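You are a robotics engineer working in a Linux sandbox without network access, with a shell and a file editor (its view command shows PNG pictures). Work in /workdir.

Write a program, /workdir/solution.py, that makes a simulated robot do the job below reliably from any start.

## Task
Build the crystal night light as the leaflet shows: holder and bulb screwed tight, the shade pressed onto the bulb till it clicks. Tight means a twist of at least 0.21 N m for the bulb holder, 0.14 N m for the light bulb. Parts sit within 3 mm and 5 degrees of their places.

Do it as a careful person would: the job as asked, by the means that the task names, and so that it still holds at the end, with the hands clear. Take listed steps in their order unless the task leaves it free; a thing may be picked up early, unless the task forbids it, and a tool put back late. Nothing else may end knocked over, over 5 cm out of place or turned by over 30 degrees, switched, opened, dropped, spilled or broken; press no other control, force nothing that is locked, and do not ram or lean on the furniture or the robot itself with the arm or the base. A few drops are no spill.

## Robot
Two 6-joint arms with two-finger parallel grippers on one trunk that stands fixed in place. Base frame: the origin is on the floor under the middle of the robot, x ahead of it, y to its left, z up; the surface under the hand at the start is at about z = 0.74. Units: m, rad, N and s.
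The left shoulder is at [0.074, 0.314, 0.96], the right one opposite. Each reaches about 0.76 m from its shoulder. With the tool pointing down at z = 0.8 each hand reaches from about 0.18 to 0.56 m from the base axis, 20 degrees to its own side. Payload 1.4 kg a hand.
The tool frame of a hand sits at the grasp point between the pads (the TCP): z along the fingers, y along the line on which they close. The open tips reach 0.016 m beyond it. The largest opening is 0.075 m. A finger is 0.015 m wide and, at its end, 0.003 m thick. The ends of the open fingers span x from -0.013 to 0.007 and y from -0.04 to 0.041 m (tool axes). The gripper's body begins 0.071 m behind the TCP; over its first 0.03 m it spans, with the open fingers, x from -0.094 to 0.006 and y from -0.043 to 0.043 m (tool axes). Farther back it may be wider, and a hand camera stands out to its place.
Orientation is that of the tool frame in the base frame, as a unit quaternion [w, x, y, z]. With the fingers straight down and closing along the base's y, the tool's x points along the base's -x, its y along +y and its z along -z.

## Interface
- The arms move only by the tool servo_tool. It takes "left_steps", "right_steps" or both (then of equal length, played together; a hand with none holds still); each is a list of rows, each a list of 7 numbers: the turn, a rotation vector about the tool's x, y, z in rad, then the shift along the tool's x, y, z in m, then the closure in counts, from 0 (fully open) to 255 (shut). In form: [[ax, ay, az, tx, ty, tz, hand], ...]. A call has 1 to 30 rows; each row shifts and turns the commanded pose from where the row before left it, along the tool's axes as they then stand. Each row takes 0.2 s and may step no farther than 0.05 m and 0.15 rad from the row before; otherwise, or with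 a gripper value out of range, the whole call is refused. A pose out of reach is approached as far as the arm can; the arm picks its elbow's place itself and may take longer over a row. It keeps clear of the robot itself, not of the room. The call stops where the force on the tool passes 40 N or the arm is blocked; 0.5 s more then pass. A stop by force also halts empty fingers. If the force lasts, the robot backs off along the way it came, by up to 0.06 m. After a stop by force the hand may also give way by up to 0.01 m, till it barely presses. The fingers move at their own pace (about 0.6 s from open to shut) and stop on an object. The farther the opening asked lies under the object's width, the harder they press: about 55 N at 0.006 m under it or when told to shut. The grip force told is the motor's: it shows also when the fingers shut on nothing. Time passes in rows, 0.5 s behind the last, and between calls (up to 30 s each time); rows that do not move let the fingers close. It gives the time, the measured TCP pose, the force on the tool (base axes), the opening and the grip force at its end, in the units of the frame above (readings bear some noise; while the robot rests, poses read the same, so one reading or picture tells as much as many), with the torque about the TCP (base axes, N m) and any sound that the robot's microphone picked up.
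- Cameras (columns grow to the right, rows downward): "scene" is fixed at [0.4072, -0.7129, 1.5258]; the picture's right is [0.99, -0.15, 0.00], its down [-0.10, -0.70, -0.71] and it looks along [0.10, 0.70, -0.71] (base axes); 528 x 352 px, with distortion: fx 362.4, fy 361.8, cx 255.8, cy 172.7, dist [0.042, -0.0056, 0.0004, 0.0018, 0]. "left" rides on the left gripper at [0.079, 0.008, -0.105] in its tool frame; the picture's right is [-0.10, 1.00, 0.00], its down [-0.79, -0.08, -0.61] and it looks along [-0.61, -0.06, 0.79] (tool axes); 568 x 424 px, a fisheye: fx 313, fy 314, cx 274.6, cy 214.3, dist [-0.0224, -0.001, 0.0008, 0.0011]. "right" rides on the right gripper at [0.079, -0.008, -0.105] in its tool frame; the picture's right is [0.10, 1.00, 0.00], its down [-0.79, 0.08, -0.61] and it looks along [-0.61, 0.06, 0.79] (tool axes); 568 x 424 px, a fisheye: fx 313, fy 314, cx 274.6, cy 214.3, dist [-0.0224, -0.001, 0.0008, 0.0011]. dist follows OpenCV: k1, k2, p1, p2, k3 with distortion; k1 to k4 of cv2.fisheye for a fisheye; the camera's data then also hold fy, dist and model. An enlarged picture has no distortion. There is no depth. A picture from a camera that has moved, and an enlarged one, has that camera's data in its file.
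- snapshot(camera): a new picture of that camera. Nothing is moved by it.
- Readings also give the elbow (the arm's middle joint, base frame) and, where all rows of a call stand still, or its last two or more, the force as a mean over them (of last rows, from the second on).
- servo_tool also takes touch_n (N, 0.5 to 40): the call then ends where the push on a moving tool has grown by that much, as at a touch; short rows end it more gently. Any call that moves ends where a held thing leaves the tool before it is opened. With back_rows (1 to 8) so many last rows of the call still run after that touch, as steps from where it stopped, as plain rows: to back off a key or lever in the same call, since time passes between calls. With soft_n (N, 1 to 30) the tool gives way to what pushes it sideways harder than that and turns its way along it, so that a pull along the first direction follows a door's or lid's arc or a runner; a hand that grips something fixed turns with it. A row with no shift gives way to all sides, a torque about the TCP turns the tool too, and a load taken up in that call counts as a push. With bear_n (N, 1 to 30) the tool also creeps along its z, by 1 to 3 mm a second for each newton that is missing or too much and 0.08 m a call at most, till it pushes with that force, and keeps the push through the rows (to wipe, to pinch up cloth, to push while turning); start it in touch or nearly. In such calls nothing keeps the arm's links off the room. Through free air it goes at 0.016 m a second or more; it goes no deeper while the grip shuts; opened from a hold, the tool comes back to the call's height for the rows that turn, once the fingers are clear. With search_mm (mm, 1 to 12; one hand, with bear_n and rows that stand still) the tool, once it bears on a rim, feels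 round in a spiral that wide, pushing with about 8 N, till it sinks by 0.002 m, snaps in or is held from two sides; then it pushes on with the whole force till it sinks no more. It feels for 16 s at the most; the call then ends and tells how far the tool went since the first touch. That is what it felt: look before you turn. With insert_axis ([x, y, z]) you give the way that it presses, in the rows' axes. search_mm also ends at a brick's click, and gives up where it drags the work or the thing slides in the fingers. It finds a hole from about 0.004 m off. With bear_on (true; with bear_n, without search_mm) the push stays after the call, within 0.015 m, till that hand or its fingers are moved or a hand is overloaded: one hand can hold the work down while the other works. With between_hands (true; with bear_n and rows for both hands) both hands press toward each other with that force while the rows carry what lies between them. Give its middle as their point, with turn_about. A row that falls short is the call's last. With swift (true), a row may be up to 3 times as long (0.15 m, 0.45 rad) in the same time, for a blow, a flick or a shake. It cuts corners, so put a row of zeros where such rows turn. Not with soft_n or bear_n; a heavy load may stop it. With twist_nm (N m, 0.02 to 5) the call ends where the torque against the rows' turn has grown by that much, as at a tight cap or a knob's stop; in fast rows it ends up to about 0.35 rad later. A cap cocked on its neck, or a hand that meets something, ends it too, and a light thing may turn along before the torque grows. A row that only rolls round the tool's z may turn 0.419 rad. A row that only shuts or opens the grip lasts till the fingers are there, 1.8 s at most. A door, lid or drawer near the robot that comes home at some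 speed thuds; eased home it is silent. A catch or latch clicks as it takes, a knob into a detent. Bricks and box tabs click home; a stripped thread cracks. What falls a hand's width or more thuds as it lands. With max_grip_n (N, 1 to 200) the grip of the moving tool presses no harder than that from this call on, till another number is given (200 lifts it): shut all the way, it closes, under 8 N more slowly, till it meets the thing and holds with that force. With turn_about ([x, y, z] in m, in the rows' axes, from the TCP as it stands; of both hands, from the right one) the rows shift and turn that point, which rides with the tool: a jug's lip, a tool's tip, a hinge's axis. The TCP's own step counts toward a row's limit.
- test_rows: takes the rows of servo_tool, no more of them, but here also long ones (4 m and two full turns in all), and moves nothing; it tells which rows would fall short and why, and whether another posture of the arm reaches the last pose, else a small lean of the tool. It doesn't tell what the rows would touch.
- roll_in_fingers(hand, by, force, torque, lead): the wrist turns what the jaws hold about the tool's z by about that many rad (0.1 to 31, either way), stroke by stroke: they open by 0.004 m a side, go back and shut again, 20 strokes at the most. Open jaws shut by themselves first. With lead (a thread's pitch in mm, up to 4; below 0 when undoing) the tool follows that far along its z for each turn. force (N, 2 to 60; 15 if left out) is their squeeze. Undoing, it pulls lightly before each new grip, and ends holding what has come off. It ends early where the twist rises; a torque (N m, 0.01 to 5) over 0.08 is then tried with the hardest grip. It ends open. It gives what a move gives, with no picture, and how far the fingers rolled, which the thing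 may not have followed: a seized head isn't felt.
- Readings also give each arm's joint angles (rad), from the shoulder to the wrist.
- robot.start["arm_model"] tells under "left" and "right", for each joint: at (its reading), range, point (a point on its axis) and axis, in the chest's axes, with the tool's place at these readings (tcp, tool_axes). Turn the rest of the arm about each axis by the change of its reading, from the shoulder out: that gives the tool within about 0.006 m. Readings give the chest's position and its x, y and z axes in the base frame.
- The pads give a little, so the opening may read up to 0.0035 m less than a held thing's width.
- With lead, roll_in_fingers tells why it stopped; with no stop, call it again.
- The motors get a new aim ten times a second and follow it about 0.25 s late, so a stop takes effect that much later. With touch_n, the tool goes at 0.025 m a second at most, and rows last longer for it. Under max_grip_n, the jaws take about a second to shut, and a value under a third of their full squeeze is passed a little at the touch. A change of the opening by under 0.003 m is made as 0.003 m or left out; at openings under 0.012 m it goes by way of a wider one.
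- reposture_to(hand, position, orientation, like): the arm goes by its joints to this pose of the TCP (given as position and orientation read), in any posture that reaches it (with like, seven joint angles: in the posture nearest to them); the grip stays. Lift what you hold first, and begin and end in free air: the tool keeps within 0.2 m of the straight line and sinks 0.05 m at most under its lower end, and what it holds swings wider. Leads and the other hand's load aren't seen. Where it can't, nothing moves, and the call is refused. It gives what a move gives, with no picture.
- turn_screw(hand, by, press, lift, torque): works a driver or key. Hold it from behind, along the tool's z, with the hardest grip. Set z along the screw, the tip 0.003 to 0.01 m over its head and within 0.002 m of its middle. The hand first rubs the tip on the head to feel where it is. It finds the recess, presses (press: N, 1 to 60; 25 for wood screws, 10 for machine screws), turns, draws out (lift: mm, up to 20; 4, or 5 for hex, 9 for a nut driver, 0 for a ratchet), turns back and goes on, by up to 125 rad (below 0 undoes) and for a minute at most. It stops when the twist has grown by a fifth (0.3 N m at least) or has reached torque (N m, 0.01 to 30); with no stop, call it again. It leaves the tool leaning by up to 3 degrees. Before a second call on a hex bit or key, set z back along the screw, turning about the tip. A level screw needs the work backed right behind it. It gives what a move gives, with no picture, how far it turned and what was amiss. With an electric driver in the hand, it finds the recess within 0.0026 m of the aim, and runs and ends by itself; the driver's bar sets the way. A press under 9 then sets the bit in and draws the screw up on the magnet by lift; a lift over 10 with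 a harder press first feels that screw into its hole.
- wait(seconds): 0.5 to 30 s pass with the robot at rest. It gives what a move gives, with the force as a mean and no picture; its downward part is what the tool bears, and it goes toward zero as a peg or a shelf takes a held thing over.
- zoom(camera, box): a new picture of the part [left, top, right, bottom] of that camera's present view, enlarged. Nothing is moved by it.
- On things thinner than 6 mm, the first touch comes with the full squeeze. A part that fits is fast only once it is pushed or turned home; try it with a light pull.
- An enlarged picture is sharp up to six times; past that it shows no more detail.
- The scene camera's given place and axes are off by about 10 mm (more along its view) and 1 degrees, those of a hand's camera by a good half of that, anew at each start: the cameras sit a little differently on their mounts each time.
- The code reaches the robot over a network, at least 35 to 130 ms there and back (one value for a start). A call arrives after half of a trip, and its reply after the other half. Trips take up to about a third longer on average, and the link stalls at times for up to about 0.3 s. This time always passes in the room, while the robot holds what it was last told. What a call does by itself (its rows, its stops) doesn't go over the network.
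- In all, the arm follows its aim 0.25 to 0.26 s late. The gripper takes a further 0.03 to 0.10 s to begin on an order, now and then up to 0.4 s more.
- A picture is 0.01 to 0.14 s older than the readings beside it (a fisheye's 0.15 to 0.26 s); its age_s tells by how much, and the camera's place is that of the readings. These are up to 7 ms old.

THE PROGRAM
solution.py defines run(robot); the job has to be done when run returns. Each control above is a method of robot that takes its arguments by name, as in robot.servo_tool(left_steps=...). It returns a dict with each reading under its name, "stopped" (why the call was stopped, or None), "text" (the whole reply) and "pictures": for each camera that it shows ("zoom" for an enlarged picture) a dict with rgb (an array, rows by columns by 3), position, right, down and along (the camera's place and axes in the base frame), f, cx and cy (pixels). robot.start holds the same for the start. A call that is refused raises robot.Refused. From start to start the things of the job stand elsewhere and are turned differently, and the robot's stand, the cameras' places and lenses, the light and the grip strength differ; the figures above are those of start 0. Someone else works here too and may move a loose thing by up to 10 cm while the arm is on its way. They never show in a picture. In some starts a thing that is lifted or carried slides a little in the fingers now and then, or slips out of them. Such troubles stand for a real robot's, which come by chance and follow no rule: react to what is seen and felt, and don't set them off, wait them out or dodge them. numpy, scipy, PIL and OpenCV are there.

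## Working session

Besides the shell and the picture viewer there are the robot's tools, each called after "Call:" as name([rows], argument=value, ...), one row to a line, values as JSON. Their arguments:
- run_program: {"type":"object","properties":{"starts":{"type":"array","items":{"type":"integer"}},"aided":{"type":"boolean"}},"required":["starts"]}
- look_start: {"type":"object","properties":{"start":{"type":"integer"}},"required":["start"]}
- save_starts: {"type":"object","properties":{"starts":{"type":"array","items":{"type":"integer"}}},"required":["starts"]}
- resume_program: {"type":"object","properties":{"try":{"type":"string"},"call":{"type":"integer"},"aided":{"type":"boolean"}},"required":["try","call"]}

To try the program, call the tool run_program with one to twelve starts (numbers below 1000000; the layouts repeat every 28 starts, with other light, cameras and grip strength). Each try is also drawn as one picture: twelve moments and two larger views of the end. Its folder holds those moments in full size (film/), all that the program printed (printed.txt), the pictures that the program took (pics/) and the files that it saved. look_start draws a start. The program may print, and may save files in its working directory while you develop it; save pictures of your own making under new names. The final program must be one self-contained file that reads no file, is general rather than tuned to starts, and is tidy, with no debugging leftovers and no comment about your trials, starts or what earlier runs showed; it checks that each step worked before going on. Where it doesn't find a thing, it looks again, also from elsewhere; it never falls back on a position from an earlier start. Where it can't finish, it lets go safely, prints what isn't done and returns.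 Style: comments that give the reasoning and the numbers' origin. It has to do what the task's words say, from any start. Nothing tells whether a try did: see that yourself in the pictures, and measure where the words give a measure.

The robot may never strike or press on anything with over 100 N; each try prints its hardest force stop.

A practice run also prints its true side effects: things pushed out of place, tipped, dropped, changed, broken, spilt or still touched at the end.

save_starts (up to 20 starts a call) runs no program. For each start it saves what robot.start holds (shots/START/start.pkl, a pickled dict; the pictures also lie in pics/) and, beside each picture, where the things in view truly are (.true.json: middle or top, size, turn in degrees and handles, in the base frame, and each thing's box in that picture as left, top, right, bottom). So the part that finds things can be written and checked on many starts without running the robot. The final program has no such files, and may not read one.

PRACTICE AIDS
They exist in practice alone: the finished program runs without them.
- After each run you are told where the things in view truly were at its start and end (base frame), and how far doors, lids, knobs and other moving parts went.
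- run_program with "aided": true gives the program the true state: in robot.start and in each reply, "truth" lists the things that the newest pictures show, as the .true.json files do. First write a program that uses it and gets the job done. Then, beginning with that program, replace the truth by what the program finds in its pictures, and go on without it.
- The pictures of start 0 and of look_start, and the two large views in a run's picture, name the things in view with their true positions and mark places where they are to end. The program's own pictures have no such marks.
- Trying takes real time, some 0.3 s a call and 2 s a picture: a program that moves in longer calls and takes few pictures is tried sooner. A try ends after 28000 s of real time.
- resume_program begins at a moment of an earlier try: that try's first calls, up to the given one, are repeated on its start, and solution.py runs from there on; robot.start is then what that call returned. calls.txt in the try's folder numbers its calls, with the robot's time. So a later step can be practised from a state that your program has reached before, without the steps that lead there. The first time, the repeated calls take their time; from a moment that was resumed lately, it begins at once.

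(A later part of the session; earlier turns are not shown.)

```bash
cd /workdir && cat src/ga_map.py
```

```text
# ----------------------------------------------------------------------------------------------
# The table seen from above: where each part may be, the boards and the table's edge
# ----------------------------------------------------------------------------------------------
CELL = 0.002
GRID = np.stack(np.meshgrid(np.arange(0.15, 0.8, CELL), np.arange(-0.68, 0.68, CELL), [0.0], indexing="ij"), -1)[:, :, 0]


class Looks:
    """How a part shows from above: its radius there and its middle's usual height (m); its colour against the table's, as the
    logarithms of brightness, red over blue and excess of green; how far each of these may be off
    (twice what different light makes of them); the mix of them in which it stands out, and by how
    much at least; and the tilts (degrees) at which it can rest, on the level or over a board's edge."""

    def __init__(self, size, height, colour, bounds, mix, contrast, tilts):
        self.size, self.height, self.colour, self.bounds = size, height, np.array(colour), np.array(bounds)
        self.mix, self.contrast, self.tilts = np.array(mix, np.float32), contrast, tilts


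WARM, DARK, BRIGHT = (0, 1, 3), (-1, 0, 0), (1, 1, 0)
LOOKS = {  # large things first, since a small one's likeness can be found in them
    SHADE: Looks(0.062, 0.055, (-1.0, 0.41, 0.08), (0.7, 0.25, 0.07), WARM, 0.2, (0, 104)),
    FOOT: Looks(0.052, 0.0, (-1.0, 0.54, 0.04), (0.6, 0.25, 0.04), WARM, 0.25, (0,)),
    DISH: Looks(0.034, 0.018, (-1.0, 1.05, 0.26), (0.9, 0.7, 0.18), WARM, 0.5, (0, 18, 150)),
    BULB: Looks(0.022, 0.022, (0.15, 0.05, -0.01), (0.3, 0.17, 0.03), BRIGHT, 0.08, (70,)),
    HOLDER: Looks(0.02, 0.021, (-1.55, 0.03, 0.0), (0.7, 0.28, 0.035), DARK, 0.35, (0, 90, 180)),
    COLLAR: Looks(0.017, 0.012, (-1.1, 0.56, 0.04), (0.7, 0.22, 0.04), WARM, 0.3, (0, 22, 90, 180)),
    SLEEVE: Looks(0.017, 0.022, (-0.8, 0.46, -0.02), (0.8, 0.24, 0.03), WARM, 0.15, (0, 90)),
    BEAD: Looks(0.012, 0.012, (-0.9, 0.85, 0.22), (0.8, 0.45, 0.12), WARM, 0.5, (0, 40, 90)),
    LARGE_BALL: Looks(0.023, 0.026, (-0.45, 0.11, 0.045), (0.6, 0.22, 0.03), WARM, 0.07, (0,)),
    SMALL_BALL: Looks(0.019, 0.022, (-0.45, 0.11, 0.045), (0.6, 0.22, 0.03), WARM, 0.07, (0,)),
}
# The boards' pegs and socket block, which hold nothing: (ahead, left, width, height) from the middle, mm.
STUDS = {"left": [(-75, 70, 9, 10), (-75, -70, 9, 10), (-51, 0, 9, 10), (54, 70, 9, 10), (54, -70, 9, 10), (69, 0, 9, 10)],
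         "right": [(-75, 61, 31, 14), (-75, -51, 9, 10)]}
BOARD_HALF = (0.13, 0.12, BOARD / 2)


def top_view(view, height):
    """The picture's colours laid on the level plane at that height; NaN where it isn't seen."""
    points = GRID + height * UP
    u = view.project(points)
    seen = view.usable(u) & ~view.covered(points) & (unit(view.eye - points)[..., 2] > 0.42)
    seen = cv2.erode(seen.astype(np.uint8), np.ones((7, 7))) > 0
    r, g, b = cv2.split(np.log(cv2.remap(cv2.GaussianBlur(view.rgb, (0, 0), 0.8), u.astype(np.float32), None, cv2.INTER_LINEAR) + 4))
    colours = np.dstack([(r + g + b) / 3, r - b, g - (r + b) / 2])
    # The bare table is the brightest wide surface.
    middle = colours[seen & (np.abs(GRID[..., 0] - 0.42) < 0.2) & (np.abs(GRID[..., 1]) < 0.55)]
    colours -= np.median(middle[middle[:, 0] > np.quantile(middle[:, 0], 0.7)], 0)
    return np.where(seen[..., None], colours, np.nan)


def smoothed(image, width):
    """Local mean that leaves out NaN; NaN where too little is known."""
    known = np.isfinite(image).astype(np.float32)
    weight = cv2.GaussianBlur(known, (0, 0), width / CELL)
    return np.where(weight > 0.7, cv2.GaussianBlur(np.nan_to_num(image), (0, 0), width / CELL) / (weight + 1e-6), np.nan)


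def blobs(shape, top):
    """Places where something of a part's size and colour stands out from all round it, best first."""
    looks = LOOKS[shape]
    signal = top @ looks.mix
    inside, width = np.nan_to_num(smoothed(signal, 0.5 * looks.size), nan=-9), int(looks.size / CELL) * 2 + 1
    inside[GRID[..., 0] < 0.18] = -9  # the robot's own beam reaches 0.171 m ahead
    found = []
    for i, k in np.argwhere((inside == cv2.dilate(inside, np.ones((width, width)))) & (inside > -9)):
        near = np.s_[max(i - width, 0):i + width, max(k - width, 0):k + width]
        out = np.linalg.norm(GRID[near] - GRID[i, k], axis=2) / looks.size + 0 * signal[near]
        disc, ring = out < 0.9, (out > 1.3) & (out < 1.7)
        if ring.sum() > 20:
            # The part may fill only half the disc, and a neighbour a quarter of the ring.
            colour = np.median(top[near][disc & (signal[near] >= np.median(signal[near][disc]))], 0)
            off = np.abs(colour - looks.colour) / looks.bounds
            if off.max() < 1 and colour @ looks.mix - np.quantile(signal[near][ring], 0.75) > looks.contrast:
                found.append((norm(off), GRID[i, k] + (TABLE + looks.height) * UP))
    return [place for _, place in sorted(found, key=lambda f: f[0])]


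def merged(tops):
    """The median of several top views."""
    count = np.isfinite(tops).sum(0, keepdims=True)
    return np.take_along_axis(np.sort(tops, 0), count // 2 * (count > 1), 0)[0]


def find_board(top, side):
    """The board on that side: the rectangle that is most clearly darker and bluer just inside its rim."""
    blue = np.nan_to_num(np.clip(-top[..., 1] - 0.4 * top[..., 0], 0.08, 0.26) - 0.17)
    mine = (np.abs(GRID[..., 1] * MIRROR[side][1] - 0.28) < 0.2) & (np.abs(GRID[..., 0] - 0.44) < 0.18)
    patch = np.stack(np.meshgrid(*[np.arange(-100, 101) * CELL] * 2, [0.0], indexing="ij"), -1)[:, :, 0]

    def best(yaw):
        out = Box([0, 0, 0], BOARD_HALF, yaw).outside(patch)
        stamp = (np.clip(-out / CELL, -1, 1) * np.exp(-(out / 0.02) ** 2)).astype(np.float32)
        score = cv2.filter2D(blue, -1, stamp, borderType=cv2.BORDER_CONSTANT) * mine
        return score.max(), score.argmax(), yaw

    rough = max(best(yaw) for yaw in np.arange(-44, 45, 4) * DEG)[2]
    _, cell, yaw = max(best(rough + more) for more in np.arange(-3, 3.1, 0.5) * DEG)
    return Box(GRID.reshape(-1, 3)[cell] + (TABLE + BOARD / 2) * UP, BOARD_HALF, yaw)


def front_edge(top):
    """How far ahead the table begins; before it lies the floor, which is dark and brown."""
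    light = (top[..., 0] - top[..., 1])[:, np.abs(GRID[0, :, 1]) < 0.5]
    floor = (light < -0.75).sum(1) >= (light > -0.75).sum(1)
    return GRID[np.argmin(floor), 0, 0]


# ----------------------------------------------------------------------------------------------
# Finding things
# ----------------------------------------------------------------------------------------------
# Places to look from, for the left hand: x, y, z of the TCP, heading and lean (degrees).  They are
# over the rod's tip, cover the table's half, and turn each joint both ways for the calibration.
LOOKOUTS = [(0.26, 0.3, 0.99, 0, 0), (0.42, 0.3, 0.98, 0, 5), (0.38, 0.25, 0.98, 70, 0), (0.36, 0.38, 0.98, -80, 0),
            (0.32, 0.15, 1.0, -45, 12), (0.3, 0.42, 0.98, 25, 5), (0.46, 0.2, 0.99, -10, 20)]
OWN = {"left": [FOOT] + STACK, "right": [FOOT, HOLDER, BULB, SHADE]}  # what lies in front of each arm
# More places for a thing that has got away: far ahead, far out, close to the robot and in the middle.
OUTPOSTS = [(0.5, 0.4, 0.98, 15, 20), (0.3, 0.55, 0.98, 60, 10), (0.24, 0.12, 1.0, -70, 5), (0.42, 0.05, 1.01, -35, 25)]
# Leans and headings aside (degrees) for a close look from above and from the side.
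FROM_ABOVE = [(10, 0), (5, -70), (5, 70), (25, 0), (25, -50), (25, 50), (40, 0), (45, -70), (45, 70), (45, -35), (45, 35), (55, 0)]
FROM_THE_SIDE = [(50, 0), (50, -40), (50, 40), (60, 0)]


class Finder(Eyes):
    def knows(self, shape):
        return shape in self.room.things and self.room.things[shape].score > 0

    def identify(self, view, shape, centre, doubt, step):
        """The best fit of a part near that place, whichever way it rests."""
        return self.match(view, shape, centre, tilted(LOOKS[shape].tilts, step), doubt, 0.05 if shape is FOOT else 0.2)

    def scan(self, arm, shapes, doubt):
        """Takes a picture and looks in it for those parts, each within doubt (m) of its place if it has one."""
        view, things = arm.snapshot(), self.room.things
        top = top_view(view, TABLE + 0.02)
        taken = [things[s] for s in things if self.knows(s) and s not in shapes and s not in self.lamp[1:]]
        for shape in (s for s in LOOKS if s in shapes):
            known = things[shape] if self.knows(shape) else None
            wide, near, others = 0.008 + 0.45 * shape.size, [], []
            for place in blobs(shape, top):
                sight = np.linspace(place + 0.015 * UP, view.eye, 80)
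                if norm(place - view.eye) < 0.55 and all(t.distance(sight).min() > 0 for t in taken):
                    (near if known and norm(flat(known.centre - place)) < doubt + shape.radius / 2 else others).append(place)
            fits = [self.match(view, shape, place, [known.axis], wide) for place in near]
            best = max((f for f in fits if f.score > 0.5 and f.shown > 0.7), key=lambda f: f.score, default=None)
            if best:
                arm.cal.note(view, best, known.mark)
            fits = [self.identify(view, shape, place, wide, 30) for place in others[:5] if not best or known.score < 0.68]
            for rough in sorted((f for f in fits if f.score > 0.42 and f.shown > 0.7), key=lambda f: -f.score)[:2]:
                # Likenesses fit with up to 0.57, the parts themselves with 0.6 to 0.9.  One elsewhere has to
                # fit better than the first, unless that is gone and may have been moved there.
                moved = known and not best and norm(known.centre - rough.centre) < 0.13
                least = 0.6 if moved else known.score + 0.03 if known else 0.48 if shape is FOOT else 0.56
                close = arm.zoom(rough.centre, 1.3 * shape.size + 0.006)
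                fit = self.identify(close, shape, rough.centre, 0.005 + 0.15 * shape.size, 15)
                thing = Thing(shape, fit.centre, UP if shape is FOOT else fit.axis, fit.score)
                thing.mark = Mark(*self.room.rest_height(thing))
                self.show(close, [fit], "new", fit.centre * 1000, angle(fit.axis, UP) / DEG, (fit.centre[2] - thing.mark.height) * 1000, rough.score, least)
                # Its size in the picture tells its distance, and so whether it rests on the table.
                if fit.score > least and abs(fit.centre[2] - thing.mark.height) < doubt:
                    if known:
                        arm.cal.forget(known.mark)
                    things[shape], known, best = thing, thing, fit
                    arm.cal.note(close, fit, thing.mark)
            if best:
                taken.append(Thing(shape, best.centre, best.axis))
        if FOOT in things:
            self.shift_lamp(things[FOOT].centre)
        self.show(view, [Fit(t.shape, t.centre, t.axis) for t in taken], "scan", quiet=True)
        return view

    def visit(self, arm, p, rot):
        """Takes the hand to a pose to look from, if it can go there with room to spare."""
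        q = arm.cal.joints(p, rot)
        if joint_room(q) < 0.04 or arm.clearance(q) < 0.025:
            return False
        try:
            arm.route(q)
        except Trouble:
            return False
        arm.travel(q, rest=2)
        return True

    def lookouts(self, arm, places, point=None):
        """Takes the hand to each of those lookouts in turn; given a point, to those that face it first."""
        mirror = MIRROR[arm.side]
        poses = [(np.array(place[:3]) * mirror, attitude(place[3] * DEG * mirror[1], place[4] * DEG)) for place in places]
        if point is not None:
            poses.sort(key=lambda pose: angle(pose[1].T @ (point - pose[0]) - arm.cal.eye, CLEAR_SIGHT))
        return (pose for pose in poses if self.visit(arm, *pose))

    def close_looks(self, arm, thing, ways):
        """Takes the camera near to a thing, in each of those ways in turn."""
        for lean, aside in ways:
            rot = attitude(arm.heading(thing.centre) + aside * DEG, lean * DEG)
            if self.visit(arm, thing.centre - rot @ (arm.cal.eye + (0.16 + 2 * thing.shape.size) * CLEAR_SIGHT), rot):
                yield lean, aside

    def calibrate(self, arm):
        places = arm.cal.solve()
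        for thing in self.room.things.values():
            thing.centre = places.get(thing.mark, thing.centre)

    def survey(self, arm):
        """Calibrates the arm and maps its half of the table."""
        views = []
        for _ in self.lookouts(arm, LOOKOUTS):
            if not arm.cal.tips:
                arm.grip(WIDEST)
                self.find_fingertips(arm)
                arm.grip(0)  # shut fingers hide less
                self.calibrate(arm)
            # Errors of 6 degrees misplace a thing by 5 cm at first.
            views.append(self.scan(arm, OWN[arm.side], 0.05 if len(views) < 3 else 0.025))
            self.calibrate(arm)
        if not arm.cal.tips or len(arm.cal.sightings) < 6:
            raise Trouble("the %s camera has seen too little to guide its hand" % arm.side)
        for view in views:
            (view.eye, view.axes), view.tool = arm.cal.camera(view.q), arm.cal.tool(view.q)
        top = merged([top_view(view, TABLE + BOARD / 2) for view in views])
        board = find_board(top, arm.side)
        self.room.boards.append(board)
        for x, y, width, height in np.array(STUDS[arm.side]) * 1e-3:
            self.room.studs.append(Box(board.centre + board.axes @ [x, y, (BOARD + height) / 2],
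                                       [width / 2, width / 2, height / 2], np.arctan2(*board.axes[1::-1, 0])))
        self.room.front = max(self.room.front, front_edge(top))
        for shape in self.room.things.keys() & OWN[arm.side]:
            thing = self.room.things[shape]
            thing.mark.height, thing.mark.doubt = self.room.rest_height(thing)
        self.calibrate(arm)

    def owner(self, shape):
        return self.left if shape in OWN["left"] else self.right

    def locate(self, shape):
        """Searches the table for a thing whose place isn't known, beginning where it was last."""
        last, owner = self.room.things.get(shape), self.owner(shape)
        self.say("LOCATE", shape.name)
        for arm in (owner, owner.other):
            arm.other.park()
            arm.closure = 255
            for _ in self.lookouts(arm, LOOKOUTS + OUTPOSTS, last and np.r_[last.centre[:2], TABLE]):
                self.scan(arm, [shape], 0.025)
                if self.knows(shape):
                    return
        raise Trouble("the %s can't be found" % shape.name)

    def look_round(self, arm, shape):
        """Finds a part if need be, and checks from above that the loose things near it have stayed put."""
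        if not self.knows(shape):
            self.locate(shape)
        arm.other.park()
        arm.closure = 255
        centre = self.room.things[shape].centre
        if next(self.lookouts(arm, LOOKOUTS, centre), None):
            near = [s for s, t in self.room.things.items() if s not in self.lamp and norm(flat(t.centre - centre)) < 0.25]
            self.scan(arm, near + [FOOT] * (len(self.lamp) == 1), 0.025)

    def inspect(self, arm, thing):
        """Looks at a part from near, and from more sides till it is plain which way its axis points."""
        shape, looks = thing.shape, []

        def margin(axis):
            """By how much the fits with that axis beat the others, over all looks."""
            total = 0
            for fits in looks:
                along = np.array([f.axis @ axis for f in fits])
                same = (np.abs(along) if GRIPS[shape].either_end else along) > np.cos(20 * DEG)
                scores = np.array([f.score for f in fits])
                total += max(scores[same], default=scores.min()) - max(scores[~same], default=0.45)
            return total

        for _ in self.close_looks(arm, thing, FROM_ABOVE):
            view = self.close_up(arm, shape, thing.centre, 0.016)
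            fit = self.identify(view, shape, thing.centre, 0.016, 15)
            self.show(view, [fit], "inspect", (fit.centre - thing.centre) * 1000, angle(fit.axis, UP) / DEG, angle(fit.axis, thing.axis) / DEG)
            if fit.score < 0.5:
                if looks:
                    continue
                raise Lost(shape)
            thing.centre = fit.centre
            looks.append(mouths(view, fit) if shape in BALLS else [fit, self.match(view, shape, fit.centre, [-fit.axis], 0.004)])
            best = max((f for fits in looks for f in fits), key=lambda f: margin(f.axis) + 0.01 * f.score)
            thing.axis = best.axis
            self.say("  margin", margin(best.axis), [round(f.score, 2) for f in looks[-1]], angle(best.axis, UP) / DEG)
            if margin(best.axis) > 0.08 or len(looks) == 6:
                break
        if GRIPS[shape].either_end and thing.axis[2] < 0:
            thing.axis = -thing.axis
        if angle(thing.axis, UP) < 4 * DEG:  # as near as it can be told, it stands flat
            thing.axis = UP
```

```bash
cd /workdir && cat src/h_hands.py src/l_job.py
```

```text
# ----------------------------------------------------------------------------------------------
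# Taking things and putting them down
# ----------------------------------------------------------------------------------------------
ANY_LEAN = np.array([-130, 131]) * DEG
# Where on the pads (x, z) the part may sit, from the safest place to the corner of the fingers.
SEATS = np.array([(-2, 0, 4), (-1, 0, 8), (0, 0, 10), (0.8, 0, 11.5), (1.4, 0, 12.5), (2, 0, 13.4)]) * 1e-3


class Grasp:
    def __init__(self, p, rot, hold, cost, seat):
        self.p, self.rot, self.hold, self.cost = p, rot, hold, cost
        self.kind = (round(lean_of(hold.axis) / DEG), seat)  # grasps of one kind hold the part alike


class Hands(Finder):
    def __init__(self, robot):
        super().__init__(robot)
        self.tried = {}

    def grasps(self, arm, thing, leans):
        """The ways to take a thing at such leans that are in reach and clear of the rest, cheapest first."""
        shape, grip = thing.shape, GRIPS[thing.shape]
        ends = [thing.axis, -thing.axis] if grip.either_end else [thing.axis]
        yaws = np.array([turn(UP * a) for a in np.arange(0, 360, 10) * DEG])
        local = (yaws[:, None] @ np.array([attitude(0, a) for a in np.arange(*leans, 5 * DEG)])).reshape(-1, 3, 3)
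        rot = np.concatenate([np.c_[np.array(across(a)).T, a] @ local for a in ends])
        axis = np.repeat(ends, len(local), 0)
        keep = (rot[:, 2, 2] < 0.05) & (np.abs(rot[:, 2, 1]) < 0.3) & (joint_room(arm.cal.joints(thing.centre, rot)) > -0.1)
        i, k = np.repeat(np.flatnonzero(keep), len(SEATS)), np.tile(np.arange(len(SEATS)), keep.sum())
        rot, axis = rot[i], axis[i]
        p = thing.centre + axis * grip.place - np.einsum("nij,nj->ni", rot, SEATS[k])
        q = arm.cal.joints(p, rot)
        room = np.minimum(joint_room(q), joint_room(arm.cal.joints(p + 0.045 * UP, rot)))
        rot, axis, p, q, room, k = (a[room > 0.08] for a in (rot, axis, p, q, room, k))
        if not len(q):
            return []
        centres, radii = arm.spheres(q, grip.opening, load=False)
        tips = np.r_[TIPS, np.zeros(len(radii) - len(TIPS), bool)]
        floor = self.room.floor_distance(centres) - radii
        others = self.room.distance(centres, [shape]) - radii
        itself = (thing.distance(centres) - radii).min(1)
        low, near, far = floor[:, tips].min(1), others[:, tips].min(1), np.minimum(floor, others)[:, ~tips].min(1)
        ok = (low > 0.0008) & (near > 0.001) & (far > 0.004) & (itself > 0.001)
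        cost = (0.25 * k + 300 * over_by(0.0025, low) + 400 * over_by(0.006, near) + 100 * over_by(0.02, far)
                + 4 * over_by(0.4, room) + 4 * np.abs(rot[:, 2, 1]) + 0.3 * np.abs(q[:, 5]))
        for failed in self.tried.get(shape, []):  # a grasp that has not worked is not tried again soon
            cost += 1.5 * (np.linalg.norm(rot - failed, axis=(1, 2)) < 0.5)
        return [Grasp(p[n], rot[n], Hold(thing, rot[n].T @ (thing.centre - p[n]), rot[n].T @ axis[n]), cost[n], k[n])
                for n in np.argsort(cost) if ok[n]]

    def take(self, arm, grasp):
        """Goes over the thing, looks at it on the way down, grips it and lifts it.

        It stops short and gives False if, seen from near, the thing is turned otherwise than planned.
        """
        thing, rot, seat = grasp.hold.thing, grasp.rot, grasp.hold.centre
        grip, planned = GRIPS[thing.shape], thing.axis
        sign = np.sign(planned @ rot @ grasp.hold.axis)
        self.tried.setdefault(thing.shape, []).append(rot)
        arm.closure = closure_for(grip.opening)
        arm.travel(arm.reach(grasp.p + 0.045 * UP, rot), rest=2)
        for height, doubt in ((0.016, 0.012), (0.004, 0.004)):
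            self.measure(arm, thing, doubt)
            if angle(thing.axis, planned) > 10 * DEG:
                self.tried[thing.shape].pop()
                return False
            arm.line(thing.centre - rot @ seat + height * UP, rot, 0.012)
        self.measure(arm, thing, 0.003)
        n = arm.nudges
        self.say("at grasp", arm.settle(thing.centre - rot @ seat, rot, seat, 0.0012, 0.0009, 0.035), arm.nudges - n, (arm.pose()[0] - thing.centre + rot @ seat) * 1000)
        arm.grip(0, grip.force)
        self.say("gripped", arm.opening, arm.reply[arm.side + "_grasp_force"])
        if abs(arm.opening - grip.width + 0.001) > 0.0035:
            raise Trouble("the %s is not squarely between the fingers" % thing.shape.name)
        p, rot = arm.pose()
        arm.held = Hold(thing, rot.T @ (thing.centre - p) * [1, 0, 1], unit(rot.T @ thing.axis * sign * [1, 0, 1]))
        arm.line(p + 0.04 * UP, rot, rest=2)
        self.check_hold(arm)
        self.tried[thing.shape].pop()
        return True

    def let_go(self, arm):
        arm.grip(GRIPS[arm.unload().shape].opening)

    def free_spots(self, arm, thing):
        """Level places with room round them, those that suit the arm and lie near the thing first."""
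        x, y = np.meshgrid(np.arange(max(0.26, self.room.front + 0.07), 0.56, 0.02), np.arange(-0.46, 0.46, 0.02))
        spots = np.c_[x.ravel(), y.ravel(), [TABLE + 0.012] * x.size]
        edges = np.min([np.abs(b.outside(spots)) for b in self.room.boards], 0)
        space = self.room.distance(spots, [thing.shape]) - thing.shape.reach
        cost = (10 * np.abs(arm.span(spots) - 0.37) + 60 * over_by(0.05, space) + 10 * over_by(0.12, np.abs(spots[:, 1]))
                + 2 * np.linalg.norm(flat(thing.centre - spots), axis=1))
        found = []
        for n in np.argsort(cost):
            if edges[n] > thing.shape.reach + 0.005 and space[n] > 0.02 and all(norm(spots[n] - s) > 0.06 for s in found):
                found.append(spots[n])
        return [np.r_[s[:2], self.room.level(s)] for s in found[:5]]

    def rests(self, user, thing, tilt):
        """Ways for a thing to rest at free spots: standing if it can, or else lying at that tilt with
        its top as near to the robot's side as the wrist may allow."""
        shape = thing.shape
        ways = [(0.0, 0)] * (shape is not BULB) + [(tilt, a) for a in (180, 130, -130, 95, -95, 60, -60, 0) if tilt > 0.3]
        spots = self.free_spots(user, thing)
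        for tilt, azimuth in ways:
            for spot in spots:
                axis = leaning(tilt, user.heading(spot) + azimuth * DEG)
                yield Thing(shape, spot + shape.depth(axis) * UP, axis)

    def lying_tilt(self, thing):
        """A ball rests at any tilt; a thing that is upside down can only be laid on its side at first."""
        return GRIPS[thing.shape].lying or min(angle(thing.axis, UP), np.pi / 2)

    def best_grasp(self, arm, thing, fitness):
        """The cheapest grasp, counting what the fitness function makes of its hold; None if there is none."""
        grasps, extra = self.grasps(arm, thing, GRIPS[thing.shape].leans), {}
        for grasp in grasps:
            if grasp.kind[0] not in extra:
                extra[grasp.kind[0]] = fitness(grasp.hold)
            grasp.cost += extra[grasp.kind[0]]
        return min((g for g in grasps if np.isfinite(g.cost)), key=lambda g: g.cost, default=None)

    def plan_shift(self, user, thing, fitness):
        """An arm, its grasp and its way to put the thing down, so that the user arm can then take it
        for the lamp, with the cost of the worst of the three grasps; failing that, any shift."""
        best = (np.inf, None, None, None)
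        for arm in (user, user.other):
            picks = {g.kind: g for g in reversed(self.grasps(arm, thing, ANY_LEAN))}
            for there in self.rests(user, thing, self.lying_tilt(thing)) if picks else ():
                pairs = [(picks[g.kind], g) for g in self.grasps(arm, there, ANY_LEAN) if g.kind in picks]
                if pairs:
                    pick, drop = min(pairs, key=lambda pair: pair[0].cost + pair[1].cost)
                    then = self.best_grasp(user, there, fitness)
                    cost = max(pick.cost, drop.cost, then.cost if then else 20) + 0.5 * (arm is not user)
                    best = min(best, (cost, arm, pick, drop), key=lambda plan: plan[0])
                    if cost < max(2.5, pick.cost + 0.6):
                        return best
        return best

    def put_down(self, arm, drop):
        """Sets the thing in the hand down where that grasp would take it up."""
        hold, there = arm.held, drop.hold.thing
        axis = drop.rot @ drop.hold.axis

        def over(height):
            if angle(drop.rot @ hold.axis, axis) > 0.2:
                raise Trouble("the %s has turned in the fingers" % there.shape.name)
            rot = swing(drop.rot @ hold.axis, axis) @ drop.rot
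            return there.centre + height * UP - rot @ hold.centre, rot

        arm.travel(arm.reach(*over(0.03)), rest=2)
        try:
            self.check_hold(arm)
        except Trouble:
            pass  # the fingers still feel it, and it has to go down all the same
        arm.line(*over(0.006), 0.012)
        arm.settle(*over(0.0), hold.centre, 0.004, 0.001, 0.03, 4)
        self.let_go(arm)
        p, rot = arm.pose()
        arm.line(p + 0.045 * UP, rot, rest=2)

    def set_aside(self, arm):
        """Puts down whatever the hand holds, at a free spot."""
        hold = arm.held
        self.say("SET ASIDE", hold.thing.shape.name)
        for there in self.rests(arm, hold.thing, self.lying_tilt(hold.thing)):
            for drop in self.grasps(arm, there, ANY_LEAN):
                if angle(drop.hold.axis, hold.axis) < 0.12:
                    return self.put_down(arm, drop)
        raise Trouble("there is no place to put the %s down" % hold.thing.shape.name)

    def fetch(self, user, shape, fitness):
        """Gets a part into that hand, in a hold for which the fitness function gives a finite cost."""
        for arm in (user, user.other):
            if arm.held and not (arm is user and arm.held.thing.shape is shape and np.isfinite(fitness(arm.held))):
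                self.set_aside(arm)
        shifts, inspected = 0, False
        for _ in range(8):
            if user.held:
                return
            if not inspected:
                centre = self.room.things[shape].centre if self.knows(shape) else None
                near = user.other if centre is not None and user.span(centre) > max(0.68, user.other.span(centre)) else user
                self.look_round(near, shape)
                self.inspect(near, self.room.things[shape])
            thing, inspected = self.room.things[shape], True
            arm, pick, drop = user, self.best_grasp(user, thing, fitness), None
            cost = pick.cost if pick else np.inf
            if cost > 3.5 and (shifts < 2 or not pick):
                plan = self.plan_shift(user, thing, fitness)
                if plan[0] + 1 < cost:
                    cost, arm, pick, drop = plan
            if not pick and shape in BALLS:  # a ball can be brought nearer without regard to its bore
                thing.axis = UP
                cost, arm, pick, drop = self.plan_shift(user, thing, fitness)
            if not pick:
                raise Trouble("there is no way to take the %s" % shape.name)
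            self.say("=== grasp", shape.name, arm.side, "shift" if drop else "", cost, pick.kind, angle(pick.rot[:, 2], -UP) / DEG)
            self.truth(shape)
            arm.other.park()
            if self.take(arm, pick) and drop:
                self.put_down(arm, drop)
                shifts, inspected = shifts + 1, False
        if not user.held:
            raise Trouble("the %s could not be taken" % shape.name)


# ----------------------------------------------------------------------------------------------
# The whole job
# ----------------------------------------------------------------------------------------------
class Job(Shader):
    def recover(self, trouble):
        """After a step has gone wrong: empty fingers open and back off, and a lost thing is given up."""
        if isinstance(trouble, Lost) and trouble.shape in self.room.things:
            self.room.things[trouble.shape].score = 0
        self.release_lamp()
        for arm in (self.left, self.right):
            if not arm.held and arm.clearance(arm.q) < 0.015:
                arm.relax()
                arm.grip(min(WIDEST, arm.opening + 0.02))
                p, rot = arm.pose()
                arm.line(p - 0.025 * rot[:, 2] + 0.01 * UP, rot, 0.012)

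    def attempt(self, step, *arguments):
        """Runs a step till it has worked; gives None, or what went wrong in the end."""
        trouble = None
        for _ in range(7):
            try:
                if trouble:
                    last, trouble = trouble, None
                    self.recover(last)
                step(*arguments)
                return None
            except (Trouble, self.robot.Refused) as error:
                self.say("TROUBLE", error)
                trouble = error
        return trouble

    def map_table(self, arm):
        arm.other.park()
        self.survey(arm)

    def clear_hands(self):
        self.recover(None)
        for arm in (self.left, self.right):
            if arm.held:
                self.set_aside(arm)
        for arm in (self.left, self.right):
            arm.park()

    def build(self):
        steps = [("find the parts on the right", self.survey, self.right),
                 ("find the parts on the left", self.map_table, self.left)]
        steps += [("put the %s on the rod" % shape.name, self.stack, shape) for shape in STACK]
        steps += [("screw the %s tight" % shape.name, self.screw_in, shape) for shape in THREADS]
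        steps += [("press the shade on", self.fit_shade)]
        for n, (_, *step) in enumerate(steps):
            self.checkpoint(n)
            trouble = self.attempt(*step)
            if trouble:
                print("Stopped, because %s. Not done: %s." % (trouble, "; ".join(name for name, *_ in steps[n:])))
                break
        trouble = self.attempt(self.clear_hands)
        if trouble:
            print("The hands are not clear, because %s." % trouble)
```

```bash
cd /workdir && cat src/i_build.py
```

```text
# ----------------------------------------------------------------------------------------------
# Placing the foot and stacking the parts on its rod
# ----------------------------------------------------------------------------------------------
def pivoted(hold, by):
    return Hold(hold.thing, hold.centre, turn([0, by, 0]) @ hold.axis)


def pivot_needed(hold, depth):
    """How far the hand has to lean over so that a rod that deep through the part misses the gripper."""
    for by in np.arange(0, 60, 1) * DEG:
        rod = hold.centre + np.linspace(0, depth, 30)[:, None] * pivoted(hold, by).axis
        if np.min(np.linalg.norm(rod[:, None] - BODY[:, :3], axis=2) - BODY[:, 3]) > 0.015:
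            return by
    return by


class Builder(Hands):
    def leeway(self, spots):
        """The room that the foot would have at those places: to the boards and the table's edge, and to the parts."""
        edges = [b.outside(spots) for b in self.room.boards] + [spots[..., 0] - self.room.front]
        parts = [np.linalg.norm(flat(spots - t.centre), axis=-1) - (s.radius if s is SHADE else s.reach)
                 for s, t in self.room.things.items() if s not in self.lamp]
        return np.min(edges, 0) - FOOT.radius, np.min(parts + [1 + 0 * edges[0]], 0) - FOOT.radius

    def site_cost(self, spots):
        """How badly a place suits the lamp, about 1 for each centimetre.

        From the arms' kinematics: the shade can be pressed with 25 N up to 0.42 m from a first joint,
        the right hand turns far enough up to 0.5 m, and the left gets over the rod up to 0.55 m.
        """
        left, right = self.left.span(spots), self.right.span(spots)
        edges, parts = self.leeway(spots)
        return (100 * (over_by(np.minimum(left, right), 0.42) + over_by(right, 0.5) + over_by(left, 0.55)
                       + over_by(0.34, np.minimum(left, right)) + over_by(0.3, spots[..., 0]) + over_by(0.015, edges))
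                + 40 * (over_by(right, 0.42) + over_by(left, 0.5) + over_by(0.04, parts)) + 300 * over_by(0.0, edges))

    def plan_drag(self, site):
        """An arm, a hold on the rod and a heading with which the foot can be drawn to that site."""
        foot, plans = self.room.things[FOOT], []
        top = HEIGHTS[self.lamp[-1]] + self.lamp[-1].top if self.lamp[1:] else 0
        stops = np.linspace(foot.centre, site, 6)
        # Held higher than 0.1 m, the foot would tip before it slides.
        for arm, height, lean, aside in product((self.right, self.left), (0.07, 0.085, 0.1), (64, 70), range(-60, 61, 15)):
            hold, yaw = hold_at(foot, lean * DEG, height, SEATS[0]), arm.heading(stops[3]) + aside * DEG
            p, rot = upright(hold, stops, yaw)
            q = arm.cal.joints(np.r_[[p[0] - 0.05 * unit(flat(rot[:, 2])) + 0.02 * UP], p, [p[-1] - 0.04 * unit(flat(rot[:, 2]))]], rot)
            if height > top + 0.02 and joint_room(q).min() > 0.12:
                gap = arm.clearance(q, 0.05, self.lamp).min()
                if gap > 0.01:
                    cost = 30 * height + 150 * over_by(0.025, gap) + 3 * over_by(0.4, joint_room(q).min()) + abs(aside) / 100
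                    plans.append((cost, arm, hold, yaw))
        return min(plans, key=lambda plan: plan[0])[1:] if plans else None

    def plan_site(self):
        """A better site that the foot can be drawn to in a straight line, and how; None if there is none."""
        here = self.room.things[FOOT].centre
        x, y = np.meshgrid(np.arange(0.26, 0.52, 0.01), np.arange(-0.24, 0.24, 0.01))
        sites = np.c_[x.ravel(), y.ravel(), [here[2]] * x.size]
        edges, parts = self.leeway(np.linspace(here, sites, 16))
        clear = (edges.min(0) >= min(0.006, edges[0, 0] - 0.001)) & (parts.min(0) >= min(0.012, parts[0, 0] - 0.001))
        cost = np.where(clear, self.site_cost(sites) + 4 * np.linalg.norm(sites - here, axis=1), np.inf)
        for n in np.argsort(cost)[:40:3]:
            if cost[n] < self.site_cost(here) - 1:
                plan = self.plan_drag(sites[n])
                if plan:
                    return (sites[n],) + plan
        return None

    def view_lamp(self, arm):
        """Finds the foot anew from near."""
        foot = self.room.things[FOOT]
        if next(self.close_looks(arm, foot, [(25, 0), (25, -50), (25, 50), (40, 0), (50, 0)]), None):
            self.measure(arm, foot, 0.02, 0.45)

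    def place_foot(self):
        """Draws the foot by its rod to where both arms can work on the lamp, unless it stands there."""
        for _ in range(3):
            if not self.knows(FOOT):
                self.locate(FOOT)
            plan = self.plan_site()
            if not plan:
                return
            site, arm, hold, yaw = plan
            foot, height = hold.thing, (SEATS[0] - hold.centre) @ hold.axis
            self.say("=== drag", arm.side, foot.centre * 1000, site * 1000, height, lean_of(hold.axis) / DEG, self.site_cost(foot.centre), self.site_cost(site))
            arm.other.park()
            self.view_lamp(arm)
            p, rot = upright(hold, foot.centre, yaw)
            back = -unit(flat(rot[:, 2]))
            arm.closure = closure_for(0.05)
            arm.travel(arm.reach(p + 0.05 * back + 0.02 * UP, rot), rest=2)
            view = self.close_up(arm, SHAFT, foot.centre + (height + 0.01) * UP, 0.015)
            fit = self.match(view, SHAFT, foot.centre + (height + 0.01) * UP, [UP], 0.012, 0.02)
            self.show(view, [fit], "shaft", (fit.centre - foot.centre) * 1000)
            if fit.score < 0.6:
                raise Lost(FOOT)
            arm.line(*upright(hold, foot.centre, yaw), 0.015)
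            arm.grip(0, 40)
            self.say("  rod gripped", arm.opening)
            if abs(arm.opening - 0.009) > 0.0035:
                raise Lost(FOOT)
            # The soft arm trails by a centimetre or two under the foot's friction, so it aims that far ahead.
            ahead = np.zeros(3)
            for stop in list(np.linspace(foot.centre, site, 2 + int(norm(site - foot.centre) / 0.04))[1:]) + [site]:
                arm.line(*upright(hold, stop + ahead, yaw), 0.01)
                p, rot = arm.pose()
                self.shift_lamp(p + rot @ SEATS[0])
                ahead += np.clip(0.8 * flat(stop - foot.centre), -0.015, 0.015)
                self.say("  dragged", (p + rot @ SEATS[0] - stop - height * UP) * 1000, ahead * 1000)
                self.truth(FOOT)
            arm.relax()
            arm.grip(0.05)
            arm.line(arm.pose()[0] + 0.04 * back + 0.01 * UP, rot)
            self.view_lamp(arm)
            self.truth(FOOT)

    def way_down(self, hold):
        """The cost of taking a part down the rod in that hold, the best heading for it, and how far
        over its seat it must be let go so that the hand stays clear of what lies around."""
        arm, shape, foot = self.left, hold.thing.shape, self.room.things[FOOT].centre
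        if abs(lean_of(hold.axis) - np.mean(GRIPS[shape].leans)) > np.ptp(GRIPS[shape].leans) / 2 + 0.1:
            return np.inf, 0, 0
        late = pivoted(hold, pivot_needed(hold, ROD_TOP - HEIGHTS[shape]))
        gaps, best = np.array([0.002, 0.012, 0.022, 0.035, 0.06]), (np.inf, 0, 0)
        for yaw in arm.heading(foot) + np.arange(-70, 71, 10) * DEG:
            top = arm.cal.joints(*upright(hold, foot + (ROD_TOP + 0.025 - shape.bottom) * UP, yaw))
            p, rot = upright(late, foot + HEIGHTS[shape] * UP, yaw)
            p = p + gaps[:, None] * UP
            q = arm.cal.joints(np.array([p, p - (shape.radius + 0.022) * unit(flat(rot[:, 2])) + 0.012 * UP]), rot)
            room = min(joint_room(top), joint_room(q).min())
            if room > 0.06:
                clear = arm.clearance(q, GRIPS[shape].opening, self.lamp + [shape], load=False).min(0)
                cost = np.where(clear > 0.005, 40 * gaps + 50 * over_by(0.02, clear), np.inf)
                cost += 4 * over_by(0.35, room) + 0.5 * abs(yaw - arm.heading(foot)) + abs(lean_of(hold.axis) - 42 * DEG)
                best = min(best, (cost.min(), yaw, gaps[cost.argmin()]))
        return best

    def thread(self):
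        """Slips the part in the left hand over the rod and guides it down to its seat."""
        arm, hold = self.left, self.left.held
        shape = hold.thing.shape
        cost, yaw, gap = self.way_down(hold)
        self.say("way", cost, (yaw - arm.heading(self.room.things[FOOT].centre)) / DEG, gap)
        if not np.isfinite(cost):
            raise Trouble("the %s sits badly in the fingers" % shape.name)
        tip = np.r_[self.room.things[FOOT].centre[:2], TABLE + ROD_TOP]

        def over(height):
            """The pose that holds the part's lower end at that height over the rod's tip."""
            return upright(hold, tip + (height - shape.bottom) * UP, yaw)

        arm.travel(arm.reach(*over(0.025)), rest=2)
        self.check_hold(arm)
        tip = self.find_rod(arm, tip, 0.014)
        arm.line(*over(0.014), 0.012)
        arm.settle(*over(0.012), hold.centre, 0.0015, 0.003)
        self.check_hold(arm, 0.003)
        tip = self.find_rod(arm, tip, 0.003)
        for height in (0.005, -0.004):
            n = arm.nudges
            self.say("  step", height, arm.settle(*over(height), hold.centre + shape.bottom * hold.axis, 0.0008, 0.002, 0.04, 8 if height > 0 else 4), arm.nudges - n, (arm.pose()[0] + arm.pose()[1] @ (hold.centre + shape.bottom * hold.axis) - tip - height * UP) * 1000)
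        arm.line(*over(-0.015), 0.008)
        self.say("  down", (arm.pose()[0] - over(-0.015)[0]) * 1000)
        self.truth(shape, FOOT)
        # A part that has missed the tip holds the hand back, or gives way in the fingers.
        if arm.pose()[0][2] - over(-0.015)[0][2] > 0.008 or self.check_hold(arm, 0.003) > 0.005:
            arm.line(*over(0.025), 0.012)
            raise Trouble("the %s has not gone onto the rod" % shape.name)
        seat = HEIGHTS[shape] + gap - ROD_TOP + shape.bottom
        try:
            by = pivot_needed(hold, ROD_TOP - HEIGHTS[shape])
            if by:
                # With a light grip the hand can lean over, while the rod keeps the part upright.
                height = max(seat, shape.bottom - 0.05)
                arm.line(*over(height), 0.008)
                arm.grip(0, 6)
                hold.axis = pivoted(hold, by).axis
                arm.line(*over(height), 0.02, hold.centre, swing_step=0.05)
                self.say("  pivot", by / DEG, (arm.pose()[0] - over(height)[0]) * 1000, arm.opening)
            arm.line(*over(seat), 0.012)
            self.say("  seat", (arm.pose()[0] - over(seat)[0]) * 1000, arm.opening)
        finally:
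            arm.held = None
            hold.thing.centre, hold.thing.axis, hold.thing.score = tip + (HEIGHTS[shape] - ROD_TOP) * UP, UP, 0
            arm.grip(GRIPS[shape].opening)
            p, rot = arm.pose()
            arm.line(p - (shape.radius + 0.022) * unit(flat(rot[:, 2])) + 0.012 * UP, rot, rest=2)
        self.truth(shape, FOOT)
        if not self.seen_on_lamp(arm, shape, 0.003):
            raise Lost(shape)

    def seen_on_lamp(self, arm, shape, slack):
        """Tells whether a part that was last at the lamp sits on it, at most slack (m) off its final
        height.  If so, it counts as part of the lamp from now on."""
        foot, thing = self.room.things[FOOT].centre, self.room.things.get(shape)
        if not thing or norm(flat(thing.centre - foot)) > 0.03:
            return False
        place = np.r_[foot[:2], TABLE + HEIGHTS[shape]]
        for _ in chain([None] * bool(arm.sees(place)), self.close_looks(arm, Thing(shape, place, UP), FROM_THE_SIDE)):
            view = self.close_up(arm, shape, place, 0.012)
            fit = self.match(view, shape, place, [UP], 0.012, 0.03)
            self.show(view, [fit], "on lamp", (fit.centre - place) * 1000)
            # The calibration leaves heights unsure by 3 mm.
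            if fit.score > 0.5 and fit.shown > 0.35 and abs(fit.centre[2] - place[2]) < slack + 0.003:
                self.room.things[shape] = Thing(shape, fit.centre, UP)
                self.lamp.append(shape)
                self.shift_lamp(fit.centre)
                return True
        return False

    def stack(self, shape):
        """Puts the next part on the rod."""
        if not self.knows(FOOT):
            self.locate(FOOT)
        if self.knows(shape) or not self.seen_on_lamp(self.left, shape, 0.003):
            if not self.left.held:
                self.place_foot()
            self.fetch(self.left, shape, lambda hold: self.way_down(hold)[0])
            self.right.park()
            self.thread()
```

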